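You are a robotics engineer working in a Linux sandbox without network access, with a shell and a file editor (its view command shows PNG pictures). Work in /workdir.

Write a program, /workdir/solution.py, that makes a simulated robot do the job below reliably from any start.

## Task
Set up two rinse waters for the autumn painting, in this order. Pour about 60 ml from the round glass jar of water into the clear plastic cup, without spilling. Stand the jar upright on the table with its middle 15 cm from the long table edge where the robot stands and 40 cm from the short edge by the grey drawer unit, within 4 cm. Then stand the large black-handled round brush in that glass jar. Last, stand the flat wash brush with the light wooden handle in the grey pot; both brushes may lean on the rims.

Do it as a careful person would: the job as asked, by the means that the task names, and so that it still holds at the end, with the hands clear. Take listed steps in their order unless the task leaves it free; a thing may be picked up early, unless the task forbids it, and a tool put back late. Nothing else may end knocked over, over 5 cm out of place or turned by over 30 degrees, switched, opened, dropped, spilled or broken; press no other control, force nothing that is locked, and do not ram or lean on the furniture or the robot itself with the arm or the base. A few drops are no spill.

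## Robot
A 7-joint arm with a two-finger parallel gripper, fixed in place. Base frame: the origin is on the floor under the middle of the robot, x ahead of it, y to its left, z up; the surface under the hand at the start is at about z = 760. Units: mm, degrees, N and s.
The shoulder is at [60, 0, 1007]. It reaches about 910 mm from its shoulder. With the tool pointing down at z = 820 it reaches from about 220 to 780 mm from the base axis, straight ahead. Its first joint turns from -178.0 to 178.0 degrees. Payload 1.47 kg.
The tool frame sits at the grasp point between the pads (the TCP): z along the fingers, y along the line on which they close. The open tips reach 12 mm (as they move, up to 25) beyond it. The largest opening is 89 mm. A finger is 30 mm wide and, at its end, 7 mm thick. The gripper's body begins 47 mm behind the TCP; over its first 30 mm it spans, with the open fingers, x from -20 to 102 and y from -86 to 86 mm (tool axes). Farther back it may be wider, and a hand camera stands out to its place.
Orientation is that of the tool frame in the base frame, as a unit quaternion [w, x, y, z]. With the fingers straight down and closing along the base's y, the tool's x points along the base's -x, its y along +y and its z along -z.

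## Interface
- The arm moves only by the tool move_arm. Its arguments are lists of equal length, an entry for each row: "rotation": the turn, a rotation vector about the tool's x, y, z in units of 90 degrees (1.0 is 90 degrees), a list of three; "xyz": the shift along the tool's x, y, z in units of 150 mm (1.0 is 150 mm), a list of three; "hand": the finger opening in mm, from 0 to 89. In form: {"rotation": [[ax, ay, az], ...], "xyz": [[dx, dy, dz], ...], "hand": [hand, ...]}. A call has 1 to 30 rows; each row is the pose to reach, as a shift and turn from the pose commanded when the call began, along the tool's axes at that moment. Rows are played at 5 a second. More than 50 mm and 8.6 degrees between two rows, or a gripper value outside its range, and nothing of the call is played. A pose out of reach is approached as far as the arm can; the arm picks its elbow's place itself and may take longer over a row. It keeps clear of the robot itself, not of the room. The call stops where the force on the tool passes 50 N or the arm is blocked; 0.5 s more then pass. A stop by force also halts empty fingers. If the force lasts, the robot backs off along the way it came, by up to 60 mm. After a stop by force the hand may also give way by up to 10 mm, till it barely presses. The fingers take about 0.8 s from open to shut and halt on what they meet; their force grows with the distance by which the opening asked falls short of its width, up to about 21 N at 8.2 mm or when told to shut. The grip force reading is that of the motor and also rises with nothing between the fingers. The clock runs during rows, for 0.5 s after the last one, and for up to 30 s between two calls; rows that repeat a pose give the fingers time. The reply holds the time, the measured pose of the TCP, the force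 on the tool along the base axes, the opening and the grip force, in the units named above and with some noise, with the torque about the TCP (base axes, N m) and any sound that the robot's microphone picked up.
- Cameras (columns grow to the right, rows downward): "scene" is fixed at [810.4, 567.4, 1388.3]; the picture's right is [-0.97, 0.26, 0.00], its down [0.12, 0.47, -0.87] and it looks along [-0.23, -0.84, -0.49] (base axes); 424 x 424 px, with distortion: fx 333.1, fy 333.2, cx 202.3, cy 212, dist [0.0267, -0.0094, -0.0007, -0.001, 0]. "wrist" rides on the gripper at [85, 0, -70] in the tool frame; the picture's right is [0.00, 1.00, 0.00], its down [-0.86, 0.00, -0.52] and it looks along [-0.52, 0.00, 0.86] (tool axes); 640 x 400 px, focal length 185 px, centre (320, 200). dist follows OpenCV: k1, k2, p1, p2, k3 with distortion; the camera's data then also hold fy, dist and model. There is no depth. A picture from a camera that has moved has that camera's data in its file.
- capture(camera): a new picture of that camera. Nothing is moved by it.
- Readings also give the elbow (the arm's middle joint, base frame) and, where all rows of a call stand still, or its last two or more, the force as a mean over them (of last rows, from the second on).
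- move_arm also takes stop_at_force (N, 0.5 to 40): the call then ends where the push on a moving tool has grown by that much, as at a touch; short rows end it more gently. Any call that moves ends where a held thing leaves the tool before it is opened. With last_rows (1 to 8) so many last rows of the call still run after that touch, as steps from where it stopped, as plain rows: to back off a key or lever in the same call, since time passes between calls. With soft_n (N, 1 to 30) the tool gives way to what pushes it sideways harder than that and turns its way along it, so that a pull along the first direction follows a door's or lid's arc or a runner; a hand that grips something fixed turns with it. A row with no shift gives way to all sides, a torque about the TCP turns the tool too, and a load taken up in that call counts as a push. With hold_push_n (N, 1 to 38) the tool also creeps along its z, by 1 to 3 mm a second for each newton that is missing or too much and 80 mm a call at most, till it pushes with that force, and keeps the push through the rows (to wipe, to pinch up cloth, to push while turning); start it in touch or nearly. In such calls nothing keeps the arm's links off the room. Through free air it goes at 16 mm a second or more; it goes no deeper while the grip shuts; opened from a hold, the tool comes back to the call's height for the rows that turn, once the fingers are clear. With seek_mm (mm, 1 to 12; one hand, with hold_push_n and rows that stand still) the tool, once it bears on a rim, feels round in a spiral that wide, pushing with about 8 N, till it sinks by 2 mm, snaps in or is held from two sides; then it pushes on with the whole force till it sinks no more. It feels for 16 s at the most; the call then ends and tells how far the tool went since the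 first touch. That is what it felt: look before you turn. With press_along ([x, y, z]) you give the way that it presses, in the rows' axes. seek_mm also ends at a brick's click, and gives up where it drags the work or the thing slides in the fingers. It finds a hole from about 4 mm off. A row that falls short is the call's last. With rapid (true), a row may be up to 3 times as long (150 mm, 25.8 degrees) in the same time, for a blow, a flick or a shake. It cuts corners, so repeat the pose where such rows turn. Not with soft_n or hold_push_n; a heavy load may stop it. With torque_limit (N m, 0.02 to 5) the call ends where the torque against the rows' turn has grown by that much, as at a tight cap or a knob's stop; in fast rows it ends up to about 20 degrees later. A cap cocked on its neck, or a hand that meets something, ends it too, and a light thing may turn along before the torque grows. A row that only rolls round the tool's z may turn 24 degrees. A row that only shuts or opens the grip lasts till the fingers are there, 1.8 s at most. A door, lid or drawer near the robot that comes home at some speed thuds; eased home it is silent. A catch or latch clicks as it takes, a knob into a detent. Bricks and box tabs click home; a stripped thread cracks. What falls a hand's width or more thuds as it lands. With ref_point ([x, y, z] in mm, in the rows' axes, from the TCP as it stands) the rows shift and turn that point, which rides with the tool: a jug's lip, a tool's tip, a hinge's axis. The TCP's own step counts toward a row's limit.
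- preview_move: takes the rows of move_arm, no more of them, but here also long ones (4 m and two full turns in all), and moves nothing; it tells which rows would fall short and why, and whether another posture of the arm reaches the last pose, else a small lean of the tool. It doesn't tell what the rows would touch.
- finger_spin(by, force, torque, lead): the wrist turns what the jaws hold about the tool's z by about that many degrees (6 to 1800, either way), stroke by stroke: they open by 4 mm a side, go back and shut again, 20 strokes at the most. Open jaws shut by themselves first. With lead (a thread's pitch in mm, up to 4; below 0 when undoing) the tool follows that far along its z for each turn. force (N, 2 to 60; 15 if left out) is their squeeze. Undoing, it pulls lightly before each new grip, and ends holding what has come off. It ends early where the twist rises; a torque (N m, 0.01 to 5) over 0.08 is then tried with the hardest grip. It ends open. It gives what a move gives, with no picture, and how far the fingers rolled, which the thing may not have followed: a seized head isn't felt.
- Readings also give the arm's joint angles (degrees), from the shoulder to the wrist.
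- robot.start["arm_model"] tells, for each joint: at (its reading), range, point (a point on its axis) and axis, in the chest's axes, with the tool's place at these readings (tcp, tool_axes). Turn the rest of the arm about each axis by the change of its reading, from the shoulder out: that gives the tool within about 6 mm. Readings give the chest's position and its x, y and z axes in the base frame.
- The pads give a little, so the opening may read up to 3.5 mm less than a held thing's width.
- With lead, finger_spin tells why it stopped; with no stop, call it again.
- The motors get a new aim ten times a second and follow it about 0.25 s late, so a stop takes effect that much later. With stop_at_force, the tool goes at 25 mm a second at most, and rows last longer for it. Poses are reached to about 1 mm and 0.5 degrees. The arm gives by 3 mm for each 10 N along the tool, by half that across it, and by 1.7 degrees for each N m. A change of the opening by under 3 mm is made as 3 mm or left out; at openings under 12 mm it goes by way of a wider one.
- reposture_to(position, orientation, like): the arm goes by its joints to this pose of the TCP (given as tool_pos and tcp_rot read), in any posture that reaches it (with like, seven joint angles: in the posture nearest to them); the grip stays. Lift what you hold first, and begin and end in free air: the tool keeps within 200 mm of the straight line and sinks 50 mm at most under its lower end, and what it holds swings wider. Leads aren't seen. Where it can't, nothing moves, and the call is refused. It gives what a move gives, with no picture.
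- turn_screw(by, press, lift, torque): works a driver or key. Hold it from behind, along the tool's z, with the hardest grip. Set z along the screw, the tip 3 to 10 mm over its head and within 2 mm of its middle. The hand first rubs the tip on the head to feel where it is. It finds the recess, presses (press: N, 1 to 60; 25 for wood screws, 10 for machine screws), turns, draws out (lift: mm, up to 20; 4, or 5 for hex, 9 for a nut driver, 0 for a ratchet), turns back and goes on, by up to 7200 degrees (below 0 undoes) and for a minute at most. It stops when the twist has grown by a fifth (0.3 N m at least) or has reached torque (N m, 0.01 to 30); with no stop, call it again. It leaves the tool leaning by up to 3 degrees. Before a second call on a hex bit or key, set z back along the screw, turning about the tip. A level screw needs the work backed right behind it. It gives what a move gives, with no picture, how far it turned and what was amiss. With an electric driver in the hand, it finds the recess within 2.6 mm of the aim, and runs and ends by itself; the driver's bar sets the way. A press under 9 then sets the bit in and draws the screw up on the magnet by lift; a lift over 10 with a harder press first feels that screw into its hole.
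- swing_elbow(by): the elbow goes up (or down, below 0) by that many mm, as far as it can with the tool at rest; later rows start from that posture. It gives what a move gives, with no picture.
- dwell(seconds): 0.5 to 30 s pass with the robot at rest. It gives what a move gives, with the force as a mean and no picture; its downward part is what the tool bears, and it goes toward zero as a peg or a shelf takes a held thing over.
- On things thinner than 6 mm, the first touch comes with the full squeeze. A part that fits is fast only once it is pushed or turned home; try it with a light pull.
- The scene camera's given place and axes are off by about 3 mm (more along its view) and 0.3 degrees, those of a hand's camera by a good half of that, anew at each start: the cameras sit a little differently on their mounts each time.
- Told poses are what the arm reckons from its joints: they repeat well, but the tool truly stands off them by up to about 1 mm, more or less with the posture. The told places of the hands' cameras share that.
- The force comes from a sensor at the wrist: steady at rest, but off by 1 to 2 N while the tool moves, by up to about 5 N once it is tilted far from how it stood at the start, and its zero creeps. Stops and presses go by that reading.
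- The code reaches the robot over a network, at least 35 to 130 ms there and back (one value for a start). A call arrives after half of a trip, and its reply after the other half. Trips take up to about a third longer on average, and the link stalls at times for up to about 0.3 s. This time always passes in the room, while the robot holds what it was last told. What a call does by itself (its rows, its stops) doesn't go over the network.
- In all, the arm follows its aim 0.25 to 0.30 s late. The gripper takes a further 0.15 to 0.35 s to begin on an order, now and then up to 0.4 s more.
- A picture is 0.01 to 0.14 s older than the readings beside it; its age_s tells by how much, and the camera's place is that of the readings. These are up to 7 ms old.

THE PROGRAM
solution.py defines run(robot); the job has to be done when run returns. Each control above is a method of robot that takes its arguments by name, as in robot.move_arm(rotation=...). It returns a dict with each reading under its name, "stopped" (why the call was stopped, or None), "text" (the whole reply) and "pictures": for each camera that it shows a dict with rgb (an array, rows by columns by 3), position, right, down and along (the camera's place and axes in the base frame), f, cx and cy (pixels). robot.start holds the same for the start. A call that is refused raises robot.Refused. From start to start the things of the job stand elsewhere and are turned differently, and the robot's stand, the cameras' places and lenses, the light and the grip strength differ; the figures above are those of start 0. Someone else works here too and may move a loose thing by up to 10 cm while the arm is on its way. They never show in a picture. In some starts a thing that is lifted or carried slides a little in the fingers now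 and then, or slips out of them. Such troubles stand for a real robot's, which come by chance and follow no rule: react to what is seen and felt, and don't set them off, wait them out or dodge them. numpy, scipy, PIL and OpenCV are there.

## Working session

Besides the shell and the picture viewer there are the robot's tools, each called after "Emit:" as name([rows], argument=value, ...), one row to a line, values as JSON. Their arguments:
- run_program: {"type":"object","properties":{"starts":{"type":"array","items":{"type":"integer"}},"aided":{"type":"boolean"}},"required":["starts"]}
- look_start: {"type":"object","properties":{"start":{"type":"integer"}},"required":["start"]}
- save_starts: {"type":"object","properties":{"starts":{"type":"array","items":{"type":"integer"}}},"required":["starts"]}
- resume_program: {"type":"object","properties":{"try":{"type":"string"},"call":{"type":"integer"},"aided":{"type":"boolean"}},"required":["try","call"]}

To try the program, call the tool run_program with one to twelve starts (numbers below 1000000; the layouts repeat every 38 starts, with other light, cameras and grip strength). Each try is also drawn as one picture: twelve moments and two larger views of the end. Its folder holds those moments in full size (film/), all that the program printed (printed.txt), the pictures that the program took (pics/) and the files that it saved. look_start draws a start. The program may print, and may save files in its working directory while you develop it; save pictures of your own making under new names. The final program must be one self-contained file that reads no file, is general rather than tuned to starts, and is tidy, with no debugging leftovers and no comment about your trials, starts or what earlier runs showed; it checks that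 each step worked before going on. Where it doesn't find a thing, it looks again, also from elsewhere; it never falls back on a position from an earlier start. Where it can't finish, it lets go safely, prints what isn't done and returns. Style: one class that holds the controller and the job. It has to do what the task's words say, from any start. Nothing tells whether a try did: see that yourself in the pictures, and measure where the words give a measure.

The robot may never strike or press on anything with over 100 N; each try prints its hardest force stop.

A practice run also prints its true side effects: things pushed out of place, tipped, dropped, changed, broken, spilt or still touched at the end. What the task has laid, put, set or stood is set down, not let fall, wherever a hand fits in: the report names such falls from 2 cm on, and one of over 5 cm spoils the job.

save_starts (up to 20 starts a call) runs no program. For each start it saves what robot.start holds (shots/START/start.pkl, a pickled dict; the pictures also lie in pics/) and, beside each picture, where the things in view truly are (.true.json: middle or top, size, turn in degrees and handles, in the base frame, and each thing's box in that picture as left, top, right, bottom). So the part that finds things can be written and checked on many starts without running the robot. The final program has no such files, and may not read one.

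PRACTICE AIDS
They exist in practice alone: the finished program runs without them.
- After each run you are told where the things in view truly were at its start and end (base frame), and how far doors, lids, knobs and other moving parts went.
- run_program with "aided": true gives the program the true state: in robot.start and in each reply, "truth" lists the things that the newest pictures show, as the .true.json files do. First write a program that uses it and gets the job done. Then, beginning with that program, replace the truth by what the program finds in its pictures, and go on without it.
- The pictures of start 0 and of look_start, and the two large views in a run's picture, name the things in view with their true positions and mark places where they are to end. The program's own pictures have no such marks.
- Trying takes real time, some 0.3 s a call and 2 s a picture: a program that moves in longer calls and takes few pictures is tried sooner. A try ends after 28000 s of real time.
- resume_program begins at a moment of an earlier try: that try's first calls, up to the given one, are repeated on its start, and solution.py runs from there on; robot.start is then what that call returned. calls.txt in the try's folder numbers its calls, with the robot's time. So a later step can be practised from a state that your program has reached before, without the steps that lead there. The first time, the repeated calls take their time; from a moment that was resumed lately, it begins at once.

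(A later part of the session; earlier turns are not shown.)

View /workdir/m.png

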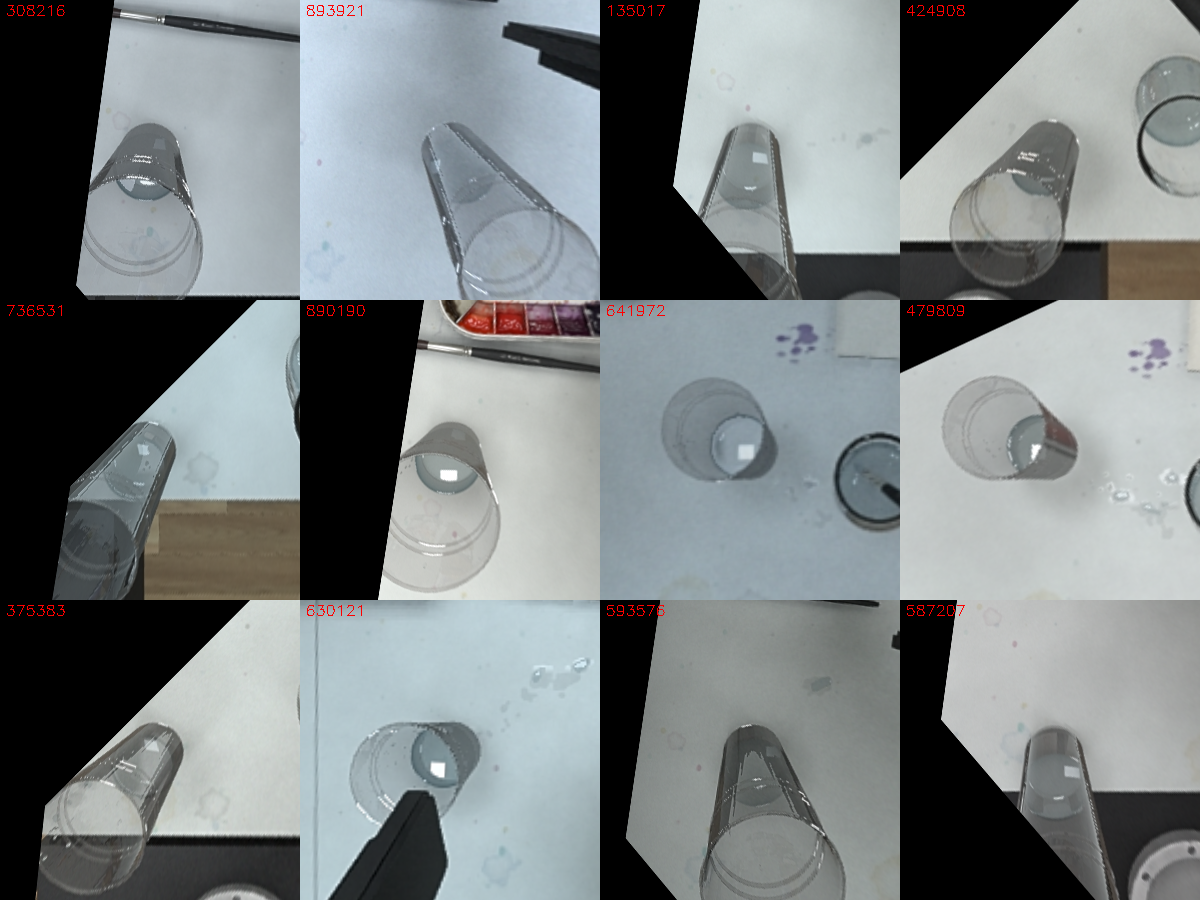

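View /workdir/m2.png

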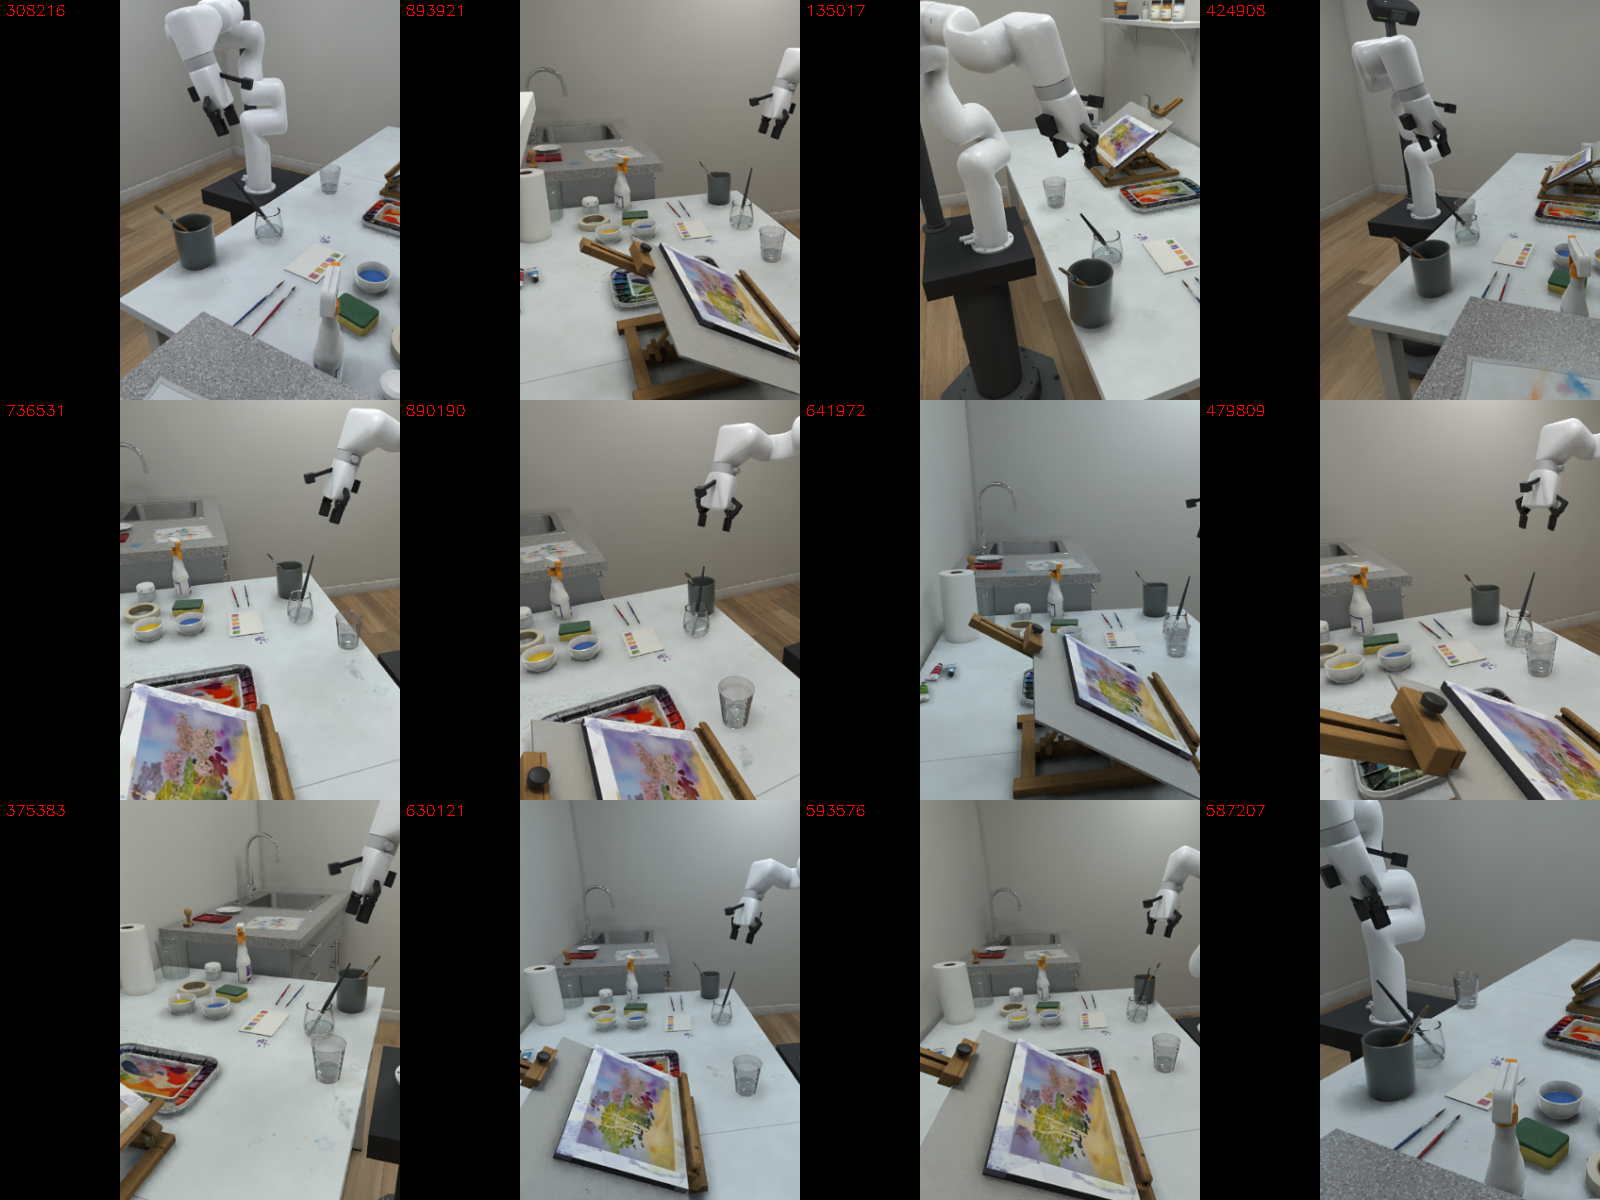

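```bash
cd /workdir && cut -c1-170 runs/048_start593576/calls.txt | sed -n 92,135p
```

```text
92 191.6 s move_arm
93 191.7 s capture
94 193.6 s move_arm
95 195.7 s move_arm
96 196.8 s move_arm
97 198.0 s move_arm
98 199.2 s move_arm
99 200.6 s move_arm
100 201.9 s move_arm
101 203.5 s move_arm
102 204.9 s move_arm
103 206.4 s move_arm
104 210.3 s move_arm
105 210.3 s capture
106 215.6 s move_arm
107 218.7 s reposture_to
108 221.0 s move_arm
109 221.1 s capture
110 222.7 s move_arm
111 222.8 s capture
112 224.1 s move_arm
113 226.5 s move_arm
114 228.8 s move_arm
115 229.8 s move_arm
116 231.2 s move_arm
117 232.6 s move_arm
118 233.8 s move_arm
119 235.2 s move_arm
120 237.8 s move_arm
121 240.3 s move_arm
122 243.6 s move_arm
123 243.6 s capture
124 248.8 s move_arm
125 253.1 s move_arm
126 255.4 s move_arm
127 255.5 s capture
128 257.2 s move_arm
129 257.3 s capture
130 258.6 s move_arm
131 260.9 s move_arm
132 262.9 s move_arm
133 263.9 s move_arm
134 265.1 s move_arm
135 268.3 s move_arm
```

```bash
cd /workdir && sed -n 1,480p solution.py
```

```text
"""Sets up two rinse waters: pours from the jar into the cup, parks the jar, stands two brushes.

Everything is found with the hand camera, by fitting known outlines to its pictures. Moves are
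tried on a model of the arm and the room before they are made. A step that does not work out
raises a RuntimeError and is then tried anew. Units: mm, degrees, ml.
"""
import cv2
import numpy as np
from scipy import optimize
from scipy.spatial.transform import Rotation

TABLE = 760.0                 # height of the table top
PARK = (150.0, 400.0)         # the jar's place, from the long and the short table edge
DOSE = 60.0                   # to be poured
FIRST_DOSE = 35.0             # the first pour aims low; the rest is topped up by sight
LEAST_POUR = 10.0             # a smaller top-up is no more than a trickle
OPEN, NARROW, SHUT = 89.0, 20.0, 0.0
UP = np.array([0.0, 0.0, 1.0])
AIR = TABLE + 300.0           # from this height on the hand is clear of what stands on the table
CARRY = TABLE + 235.0         # the height of the jar's rim on its way
SIDES = range(-150, 151, 15)  # headings from which the jar may be brought
LEANS = range(-180, 180, 15)  # headings toward which a brush may lean
UNFIT = 1000.0                # the cost of a route that can't be taken

# Vessels: height, outer radius at the rim, and the jar's outer radius over its height.
JAR_H, JAR_R = 96.0, 35.0
CUP_H, CUP_R = 96.0, 40.0
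POT_H, POT_R = 120.0, 50.0
JAR_WALL = ([0, 4, 10, 20, 33, 55, 70, 83, 96], [29, 34, 38.5, 42, 43.5, 42.2, 40.3, 38, 35])
BULK = {"jar": (41, TABLE + JAR_H), "cup": (CUP_R, TABLE + CUP_H), "pot": (POT_R, TABLE + POT_H)}
LIP_AHEAD = -6.0              # the lip's place past the cup's middle: the stream carries forward
POUR_LAG = 3.7                # a brief pour needs this much more tilt than a standing one
RUN_ON = 0.22                 # repeated at the same tilt, a brief pour gives this share again
TOP_UP_RATE = 4.4             # and this much more for each further degree

# Brushes: where handle, ferrule and bristles end (from the butt), the grip's distance from the end
# that goes into the vessel, the fingers' opening, and the hand's least lean that clears the vessel.
BRUSHES = {"round brush": {"vessel": "jar", "bristles down": True, "parts": (158, 202, 235),
                           "grip": 172, "opening": 17, "lean": 0},
           "flat brush": {"vessel": "pot", "bristles down": False, "parts": (142, 184, 210),
                          "grip": 160, "opening": 21, "lean": 5}}
HANDLE = ([0, 0.79, 1], [2.4, 5.95, 4.7])     # a handle's half width along its length
# How a brush leans in a vessel: the floor's height, the foot's distance from the middle, the lean.
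SEATS = {"jar": (9.0, 22.0, 27.5), "pot": (13.0, 34.0, 33.0)}

# Table places are given from the corner by the drawer unit: across the table, along it.
SEARCH = {"jar": [(660, 560), (680, 740), (640, 380), (330, 560), (170, 400)],
          "cup": [(150, 650), (200, 800), (200, 480), (450, 560)],
          "pot": [(170, 200), (220, 350), (400, 200)],
          "round brush": [(300, 700), (220, 520), (480, 660), (220, 850), (220, 250)],
          "flat brush": [(330, 170), (200, 300), (460, 260), (200, 100), (220, 560)]}
# Keep-out boxes of the room: (from, to) across the table, along it and in height.
ROOM = np.array([
    (0, 950, 0, 1900, 0, 760), (345, 660, 595, 805, 0, 780),              # table, palette
    (465, 720, 165, 290, 0, 803), (620, 700, 40, 125, 0, 825),            # sponge and tape, timer
    (485, 575, 15, 135, 0, 985), (780, 950, 20, 300, 0, 1045),            # spray bottle, paper roll
    (335, 950, -900, -33, 0, 906), (935, 1100, -900, 1900, 0, 2500),      # drawer unit, wall
    (315, 665, 850, 1110, 0, 808), (690, 950, 1100, 1900, 0, 900),        # easel foot, things behind it
    (325, 390, 838, 1265, 0, 850), (390, 450, 846, 1265, 0, 892),         # ledge, sloping drawing board
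    (450, 510, 846, 1265, 0, 931), (510, 570, 846, 1265, 865, 968),
    (570, 622, 846, 1265, 915, 996), (500, 740, 925, 1050, 0, 1060)], float)
DISHES = ((500, 355, 45, 803), (620, 355, 45, 803))              # table place, radius, top
COLUMNS = ((60, 0, 68, 1070), (-121, 159, 35, 2000))             # the robot's foot and pole, base frame
# Balls round the upper arm: the part of the way to the elbow, the offset along the shoulder's axis, the radius.
UPPER_ARM = ((0, 0, 90), (0.35, 0, 90), (0, 55, 72), (0.25, 55, 72))

# The hand in the tool frame: balls that cover it (x, y, z, radius), its camera, and the
# outline of a fully open finger as that camera sees it.
HAND = np.array([
    (0, 0, -250, 46), (0, 0, -205, 42), (0, 0, -165, 42), (0, -42, -168, 14),
    (0, 20, -125, 38), (0, -20, -125, 38), (0, 24, -92, 33), (0, -24, -92, 33),
    (0, 30, -62, 25), (0, -30, -62, 25), (-42, 0, -110, 22), (-42, 0, -90, 22),
    (90, 0, -80, 20), (58, 0, -105, 10)], float)
CAMERA = np.array([85.0, 0.0, -70.0])
FINGER = np.array([(14.2, 53.5, -23.7), (14.2, 52, 11.8), (14.2, 45, 11.5), (-14, 44.4, 11.2), (-15.7, 45, -24.5)])


# -------------------------------------------------------------------- poses

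def pose(place=(0, 0, 0), yaw=0.0, tilt=0.0, roll=0.0):
    """A 4 x 4 pose whose z axis is tilted from the vertical toward the heading yaw."""
    out = np.eye(4)
    out[:3, :3] = Rotation.from_euler("ZYZ", [yaw, tilt, roll], degrees=True).as_matrix()
    out[:3, 3] = place
    return out


def pointing(place, yaw, pitch):
    """The tool pointing pitch degrees below the heading yaw, with its camera on top."""
    return pose(place, yaw, 90 + pitch, 180)


def shifted(start, by):
    out = np.array(start)
    out[..., :3, 3] += by
    return out


def backed(tool, by):
    return shifted(tool, -by * tool[:3, 2])


def placed(frame, points):
    return np.asarray(points) @ frame[:3, :3].T + frame[:3, 3]


def between(a, b, parts):
    """Poses on the straight way from a to b (single or stacked), at the given fractions."""
    parts = np.asarray(parts, float)
    turn = Rotation.from_matrix((np.swapaxes(a[..., :3, :3], -1, -2) @ b[..., :3, :3]).reshape(-1, 3, 3))
    steps = turn.as_rotvec().reshape(a.shape[:-2] + (1, 3)) * parts[:, None]
    out = np.repeat(a[..., None, :, :], len(parts), -3)
    out[..., :3, :3] = out[..., :3, :3] @ Rotation.from_rotvec(steps.reshape(-1, 3)).as_matrix().reshape(
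        steps.shape + (3,))
    out[..., :3, 3] += (b - a)[..., None, :3, 3] * parts[:, None]
    return out


def apart(a, b):
    """Distance and angle between two poses."""
    angle = Rotation.from_matrix(a[:3, :3].T @ b[:3, :3]).magnitude()
    return np.linalg.norm(a[:3, 3] - b[:3, 3]), np.degrees(angle)


def heading(vector):
    return np.degrees(np.arctan2(vector[1], vector[0]))


def level(yaw):
    yaw = np.radians(yaw)
    return np.stack([np.cos(yaw), np.sin(yaw), 0 * yaw], -1)


def at(xy, z):
    xy = np.asarray(xy, float)
    return np.stack(np.broadcast_arrays(xy[..., 0], xy[..., 1], z), -1)


def wrapped(angle):
    return (angle + 180.0) % 360.0 - 180.0


# -------------------------------------------------------------------- vessels and water

def jar_bore(height):
    return np.interp(height, *JAR_WALL) - np.interp(height, (30, JAR_H), (2.2, 3.3))


def cup_bore(height):
    return 26.0 + 0.11 * height


def volume(bore, floor, height):
    return np.pi * np.mean(bore(np.linspace(floor, height, 60)) ** 2) * (height - floor) / 1000


def height_in_jar(amount):
    heights = np.arange(4.0, JAR_H, 2)
    return np.interp(amount, [volume(jar_bore, 4, height) for height in heights], heights)


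def tilt_that_keeps(amount):
    """The jar's tilt at which that much water stays in it."""
    h, tilts = np.arange(4.5, JAR_H), np.arange(89.0, 10, -1)
    edge = jar_bore(JAR_H) - (JAR_H - h) / np.tan(np.radians(tilts))[:, None]
    x = np.clip(edge / jar_bore(h), -1, 1)
    kept = np.sum(jar_bore(h) ** 2 * (np.arccos(x) - x * np.sqrt(1 - x * x)), 1) / 1000
    return np.interp(amount, kept, tilts)


def lip_height(tilt, ahead, clear=13.0):
    """How far over the cup's rim the jar's lip must be for the jar's wall to clear that rim."""
    h = np.linspace(0, JAR_H, 49)
    out, down = np.interp(h, *JAR_WALL) - JAR_R, JAR_H - h
    sin, cos = np.sin(np.radians(tilt)), np.cos(np.radians(tilt))
    inside = out * cos - down * sin + ahead + CUP_R + 2
    room = np.sqrt(np.maximum(clear ** 2 - np.minimum(inside, 0) ** 2, 0))
    return np.max((out * sin + down * cos + room)[inside > -clear])


# -------------------------------------------------------------------- pictures
# A curve is an array (..., 2, points, 3): its points, and points a little further along it.

def ring(radius, height, count=40):
    angle = np.linspace(0, 360, count, endpoint=False) + [[0], [0.5]]
    return np.asarray(radius)[..., None, None, None] * level(angle) + np.asarray(height)[..., None, None, None] * UP


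def polyline(corners, count=10):
    corners = np.asarray(corners, float)
    parts = (np.arange(count) + 1.0) / (count + 1) + [[0], [0.001]]
    return (corners[:-1, None] + parts[:, None, :, None] * np.diff(corners, axis=0)[:, None]).reshape(2, -1, 3)


def project(picture, points):
    rays = (points - picture["position"]) @ np.transpose([picture["right"], picture["down"], picture["along"]])
    centre = picture["cx"] - 0.5, picture["cy"] - 0.5
    return rays[..., :2] / np.maximum(rays[..., 2:], 0.01) * picture["f"] + centre


def sample(image, pixels):
    """The image's values at the pixel places; zero outside it."""
    flat = np.clip(pixels.reshape(-1, 2), -10, 5000).astype(np.float32)
    rows = np.resize(flat, (len(flat) // 1024 + 1, 1024, 2))
    values = cv2.remap(image, rows, None, cv2.INTER_LINEAR).reshape(-1, *image.shape[2:])
    return values[:len(flat)].reshape(pixels.shape[:-1] + image.shape[2:])


def beside(picture, curve, aside=0.0):
    """Pixel places that many mm to the right of a curve, and its normals there."""
    pixels = project(picture, curve)
    normal = (pixels[..., 1, :, ::-1] - pixels[..., 0, :, ::-1]) * (-1, 1)
    normal /= np.linalg.norm(normal, axis=-1, keepdims=True) + 1e-9
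    depth = np.maximum((curve[..., 0, :, :] - picture["position"]) @ picture["along"], 1.0)
    return pixels[..., 0, :, :] + normal * (aside * picture["f"] / depth)[..., None], normal


def outline(picture, curve, aside=0.0):
    """How well the picture's edges follow a curve, 1 at best."""
    pixels, normal = beside(picture, curve, aside)
    seen, (x, y) = sample(picture["edges"], pixels), np.moveaxis(normal, -1, 0)
    return np.mean(seen[..., 0] * (x * x - y * y) + 2 * seen[..., 1] * x * y, -1)


def contrast(picture, curve, channel, reach=0.8, aside=0.0):
    """How much brighter it is right of a curve than left of it, reach pixels away; 1 at best."""
    pixels, normal = beside(picture, curve, aside)
    sides = np.array([pixels + reach * normal, pixels - reach * normal])
    right, left = sample(picture["colour"], sides)[..., channel]
    return np.mean(np.tanh((right - left) / 0.35) * (sample(picture["clear"], sides).min(0) > 0.99), -1)


def brink(picture, curve, side):
    """How much the white of the table ends at a curve, even where thin things lie along it; 1 at best."""
    pixels, normal = beside(picture, curve)
    spots = pixels + side * np.array([[2, 5, 12], [-2, -5, -12]])[..., None, None, None] * normal
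    inside, outside = sample(picture["colour"], spots)[..., 2].max(1)
    return np.mean(np.tanh((inside - outside) / 0.35) * (sample(picture["clear"], spots).min((0, 1)) > 0.99), -1)


def develop(picture, covers):
    """Adds log colours, edge directions and the part that the covers (convex bodies) leave clear."""
    clear = np.ones(picture["rgb"].shape[:2], np.float32)
    for cover in covers:
        cv2.fillConvexPoly(clear, cv2.convexHull(project(picture, cover).round().astype(np.int32)), 0)
    colour = cv2.GaussianBlur(np.log(picture["rgb"].astype(np.float32) + 15), (0, 0), 0.7)
    dy, dx = np.gradient(colour, axis=(0, 1))
    power = np.sum(dx * dx + dy * dy, 2)
    scale = 0.6 * power + 1.2 * cv2.GaussianBlur(power, (0, 0), 2.0) + 12 * np.percentile(power, 30) + 1e-5
    edges = np.dstack([np.sum(dx * dx - dy * dy, 2), np.sum(2 * dx * dy, 2)]) / scale[..., None]
    edges = cv2.GaussianBlur(edges.astype(np.float32), (0, 0), 0.6)
    return {**picture, "clear": clear, "colour": colour, "all edges": edges, "edges": edges * clear[..., None]}


def unmasked(picture):
    return {**picture, "clear": np.ones_like(picture["clear"]), "edges": picture["all edges"]}


def grid(*axes):
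    return np.stack(np.meshgrid(*axes, indexing="ij"), -1).reshape(-1, len(axes))


def best_fit(score, candidates, step):
    """The best fit near the most promising candidates, searched in steps of that size; also its score."""
    offsets = grid(*[(-1, 0, 1)] * len(step)) * step
    for _ in range(3):
        values = np.concatenate([score(candidates[k:k + 2000]) for k in range(0, len(candidates), 2000)])
        leaders = candidates[np.argsort(-values)[:16]]
        candidates = np.unique(np.round(leaders[:, None] + offsets, 3).reshape(-1, len(step)), axis=0)
    found = optimize.minimize(lambda x: -score(x[None])[0], leaders[0], method="Nelder-Mead", options={
        "initial_simplex": leaders[0] + np.vstack([np.zeros(len(step)), np.diag(step) / 2]),
        "xatol": 0.03, "fatol": 1.0})
    return found.x, -found.fun


def vessel_tint(picture, name, spots):
    """How far the colours at the spots are from those of that vessel; 0 where they agree."""
    radius, height, (darkest, lightest), blue = {"jar": (24, 22, (-0.55, -0.05), 0.045),
                                                 "cup": (20, 8, (-0.75, 0.0), 0.015),
                                                 "pot": (34, POT_H, (-3.0, -0.8), 0.02)}[name]
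    pixels = project(picture, at(spots, TABLE)[:, None] + ring(radius, height, 11)[0])
    tones = sample(picture["colour"], pixels) - picture["white"]
    light = tones.mean(-1)
    hue = np.hypot(tones[..., 2] - tones[..., 0] - blue, 2 * (tones[..., 1] - light))
    glare = (light > 0.1) & (name != "pot")
    wrong = 2 * np.maximum(hue - 0.06, 0) + np.abs(light - np.clip(light, darkest, lightest)) * ~glare
    return np.median(wrong * (sample(picture["clear"], pixels) > 0.99), 1)


def vessel_score(picture, name, spots):
    """How much the picture looks like that vessel standing at each of the spots."""
    feet = at(spots, TABLE)[:, None, None]
    if name == "jar":
        rim, levels = feet + ring(33.7, JAR_H - 1.4), np.arange(16.0, 62, 4)
        water = outline(picture, feet[:, None] + ring(jar_bore(levels), levels, 20)).max(1)
        dark_rim = 0.4 * contrast(picture, rim, 1, 1, 1.95) - 0.6 * contrast(picture, rim, 1, 1, -1.95)
        fit = 0.25 * outline(picture, rim, 1.95) + 0.5 * dark_rim + 0.25 * water
    elif name == "cup":
        rim = feet + ring(CUP_R, CUP_H - 1)
        fit = 0.7 * outline(picture, rim) + 0.3 * outline(picture, feet + ring(28.5, 1))
    else:
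        rim = feet + ring(POT_R - 1, POT_H - 1)
        fit = outline(picture, rim)
    shown = sample(picture["clear"], project(picture, rim[:, 0])).mean(1)
    return fit / np.maximum(shown, 0.7) - vessel_tint(picture, name, spots)


def brush_colour(picture, name):
    """An image that is 1 where the colour is that brush's, -1 where it is not, 0 where hidden."""
    red, green, blue = np.moveaxis(picture["colour"] - picture["white"], -1, 0)
    if name == "round brush":
        like = np.minimum((-green - 0.7) / 0.2, (0.3 - np.abs(red - blue)) / 0.08)
    else:
        like = np.minimum((green - blue - 0.14) / 0.06, (red - green - 0.08) / 0.06)
    return (np.tanh(like) * picture["clear"]).astype(np.float32)


def brush_score(picture, like, name, butts, ways):
    """How much the picture looks like that brush running from each butt along each way."""
    handle, ferrule, _ = BRUSHES[name]["parts"]
    shaft = np.linspace(4, handle - 3, 13)
    total = weight = 0.0
    for along, aside, share in ((shaft, 0, 0.42), (shaft[::2], 10, -0.14), (shaft[::2], -10, -0.14),
                                (np.linspace(handle + 3, ferrule - 3, 5), 0, -0.15),
                                (np.array([-3, -7, -12]), 0, -0.07), (ferrule + np.array([4, 10, 16]), 0, 0.08)):
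        curve = butts[:, None, None] + (along + [[0], [1]])[..., None] * ways[:, None, None]
        pixels = beside(picture, curve, aside)[0]
        total += share * sample(like, pixels).mean(-1)
        weight += abs(share) * sample(picture["clear"], pixels).mean(-1)
    return total / (0.55 * weight + 0.45)


class RinseWaters:
    """The arm's controller and the job."""

    def __init__(self, robot):
        self.robot = robot
        self.hand = OPEN
        self.note(robot.start)
        model = robot.start["arm_model"]
        chest = np.array(robot.start["chest position"])
        self.joint_zero = np.array(model["at"])
        self.joint_axis = np.array(model["axis"]) / np.linalg.norm(model["axis"], axis=1)[:, None]
        self.joint_point = np.array(model["point"]) + chest
        self.joint_range = np.array(model["range"])
        self.joint_range[3], self.joint_range[5] = (-15, 165), (-92, 140)    # short of folding onto itself
        self.tool_zero = pose(np.array(model["tcp"]) + chest)
        self.tool_zero[:3, :3] = Rotation.from_matrix(np.transpose(model["tool_axes"])).as_matrix()
        self.random = np.random.default_rng(0)
        self.camera = CAMERA          # the hand camera's place in the tool frame
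        self.corner = None            # pose of the table corner: x across the table, y along it
        self.place = {}               # where the vessels were last seen to stand
        self.lying = {}               # where the brushes were last seen, or a thing was lost
        self.stems = {}               # for a vessel, points along the brush that stands in it, from its middle
        self.load = None              # the name of what is in the hand
        self.held = None              # its pose in the tool frame
        self.gripped = None           # that pose when the jar was gripped
        self.first_gap = OPEN         # the fingers' opening at that moment
        self.butt_down = False        # which end of the held brush is to go down
        self.way_back = None          # the route on which the held brush was picked up
        self.in_jar = self.in_cup = 0.0
        self.last_pour = None         # the last pour's tilt, the cup's content before it, and the hold
        self.tries = 0                # failed tries at the present step

    # ---------------------------------------------------------------- motion

    def note(self, reply):
        w, x, y, z = reply["tcp_rot"]
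        self.tool = pose(reply["tool_pos"])
        self.tool[:3, :3] = Rotation.from_quat([x, y, z, w]).as_matrix()
        self.joints = np.array(reply["joint angles"])
        self.gap = reply["finger_gap"]
        self.stopped = reply.get("stopped")

    def play(self, rows, **options):
        """Plays tool poses as rows; returns why the arm stopped, or None."""
        for first in range(0, len(rows), 30):
            local = np.linalg.inv(self.tool) @ np.array(rows[first:first + 30])
            self.note(self.robot.move_arm(
                rotation=(Rotation.from_matrix(local[:, :3, :3]).as_rotvec() / (np.pi / 2)).tolist(),
                xyz=(local[:, :3, 3] / 150).tolist(), hand=[float(self.hand)] * len(local), **options))
            self.check_load()
            if self.stopped:
                break
        return self.stopped

    def check_load(self):
        if self.load and (self.gap < (60 if self.load == "jar" else 2.5) or "left the tool" in str(self.stopped)):
            name, self.load = self.load, None
            self.lying[name] = self.tool[:2, 3]
            raise RuntimeError(f"the {name} left the fingers")

    def move(self, *stations, step=42.0, turn=7.5, smooth=False):
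        """Goes through the stations in straight lines; smooth legs start and end gently."""
        rows, last = [], self.tool
        for number, station in enumerate(stations, 1):
            length, angle = apart(last, station)
            if length < 0.01 and angle < 0.01 and number < len(stations):
                continue
            count = int(np.ceil(max(length / step, angle / turn, 0.5) * (1.6 if smooth else 1)))
            parts = np.arange(1, count + 1) / count
            rows += list(between(last, station, (1 - np.cos(np.pi * parts)) / 2 if smooth else parts))
            last = station
            if smooth or number == len(stations):
                self.follow(rows)
                rows = []

    def follow(self, rows):
        if self.play(rows):
            raise RuntimeError(f"the arm stopped: {self.stopped}")
        length, angle = apart(self.tool, rows[-1])
        if length > 12 or angle > 4:
            raise RuntimeError("the arm fell short of its aim")

    def feel(self, target, force):
        """Creeps toward the target; tells whether something was touched on the way."""
        count = int(apart(self.tool, target)[0] / 3) + 1
        return bool(self.play(between(self.tool, target, np.arange(1, count + 1) / count), stop_at_force=force))

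    def grip(self, opening):
        self.hand = opening
        self.play([self.tool])

    def release(self, opening):
        self.load = None
        self.grip(opening)

    def take_posture(self, target, joints):
        x, y, z, w = Rotation.from_matrix(target[:3, :3]).as_quat()
        self.note(self.robot.reposture_to(position=target[:3, 3].tolist(), orientation=[w, x, y, z],
                                          like=joints.tolist()))
        self.check_load()
        if self.stopped:
            raise RuntimeError(f"the arm stopped: {self.stopped}")

    def rise(self, back=0.0):
        """Takes the hand up into free air, first drawing it back by that much, or a load straight up."""
        if self.tool[2, 3] < AIR - 10:
            inward = -level(heading(self.tool[:3, 3] - self.joint_point[1]))
            firsts = [shifted(backed(self.tool, by), (125 if self.load else 20) * UP) for by in (back, back / 2)]
            routes = [[first, shifted(first, max(AIR - first[2, 3], 0) * UP + by * inward)]
                      for first in firsts for by in (0, 60, 150, -80)]
            cost = self.judge(routes, self.joints, self.gap, skip=["jar"] if back else [])[0]
            route = routes[np.argmin(cost + 50 * (np.arange(8) > 3))]
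            if back:
                self.move(route[0], step=20)
            self.move(*route)

    # ---------------------------------------------------------------- planning

    def links(self, joints):
        """Tool poses, joint axes and joint points for a stack of joint angles."""
        angle = np.radians(joints - self.joint_zero)
        turn, shift = np.tile(np.eye(3), (len(joints), 1, 1)), np.zeros((len(joints), 3))
        axes, points = [], []
        for i, (axis, point) in enumerate(zip(self.joint_axis, self.joint_point)):
            axes.append(turn @ axis)
            points.append(turn @ point + shift)
            cross = np.cross(np.eye(3), axis)
            turn = turn @ (np.eye(3) + np.sin(angle[:, i, None, None]) * cross
                           + (1 - np.cos(angle[:, i, None, None])) * (cross @ cross))
            shift = points[-1] - turn @ point
        tool = np.tile(np.eye(4), (len(joints), 1, 1))
        tool[:, :3, :3], tool[:, :3, 3] = turn, shift
        return tool @ self.tool_zero, np.stack(axes, 1), np.stack(points, 1)

    def solve(self, joints, targets, rounds, damping=4.0):
        """Least joint motion toward the targets, as the arm does it; also gives what is missing."""
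        for left in range(rounds, -1, -1):
            tool, axes, points = self.links(joints)
            twist = Rotation.from_matrix(targets[:, :3, :3] @ tool[:, :3, :3].transpose(0, 2, 1)).as_rotvec()
            error = np.hstack([(targets - tool)[:, :3, 3], 200 * twist])
            if not left:
                return joints, np.linalg.norm(error, axis=1)
            effect = np.concatenate([np.cross(axes, tool[:, None, :3, 3] - points), 200 * axes], 2)
            normal = effect.transpose(0, 2, 1) @ effect + damping ** 2 * np.eye(6)
            step = np.degrees(effect @ np.linalg.solve(normal, error[..., None]))[..., 0]
            joints = joints + step * (25 / np.maximum(np.abs(step).max(1, keepdims=True), 25))

    def slack(self, joints):
```

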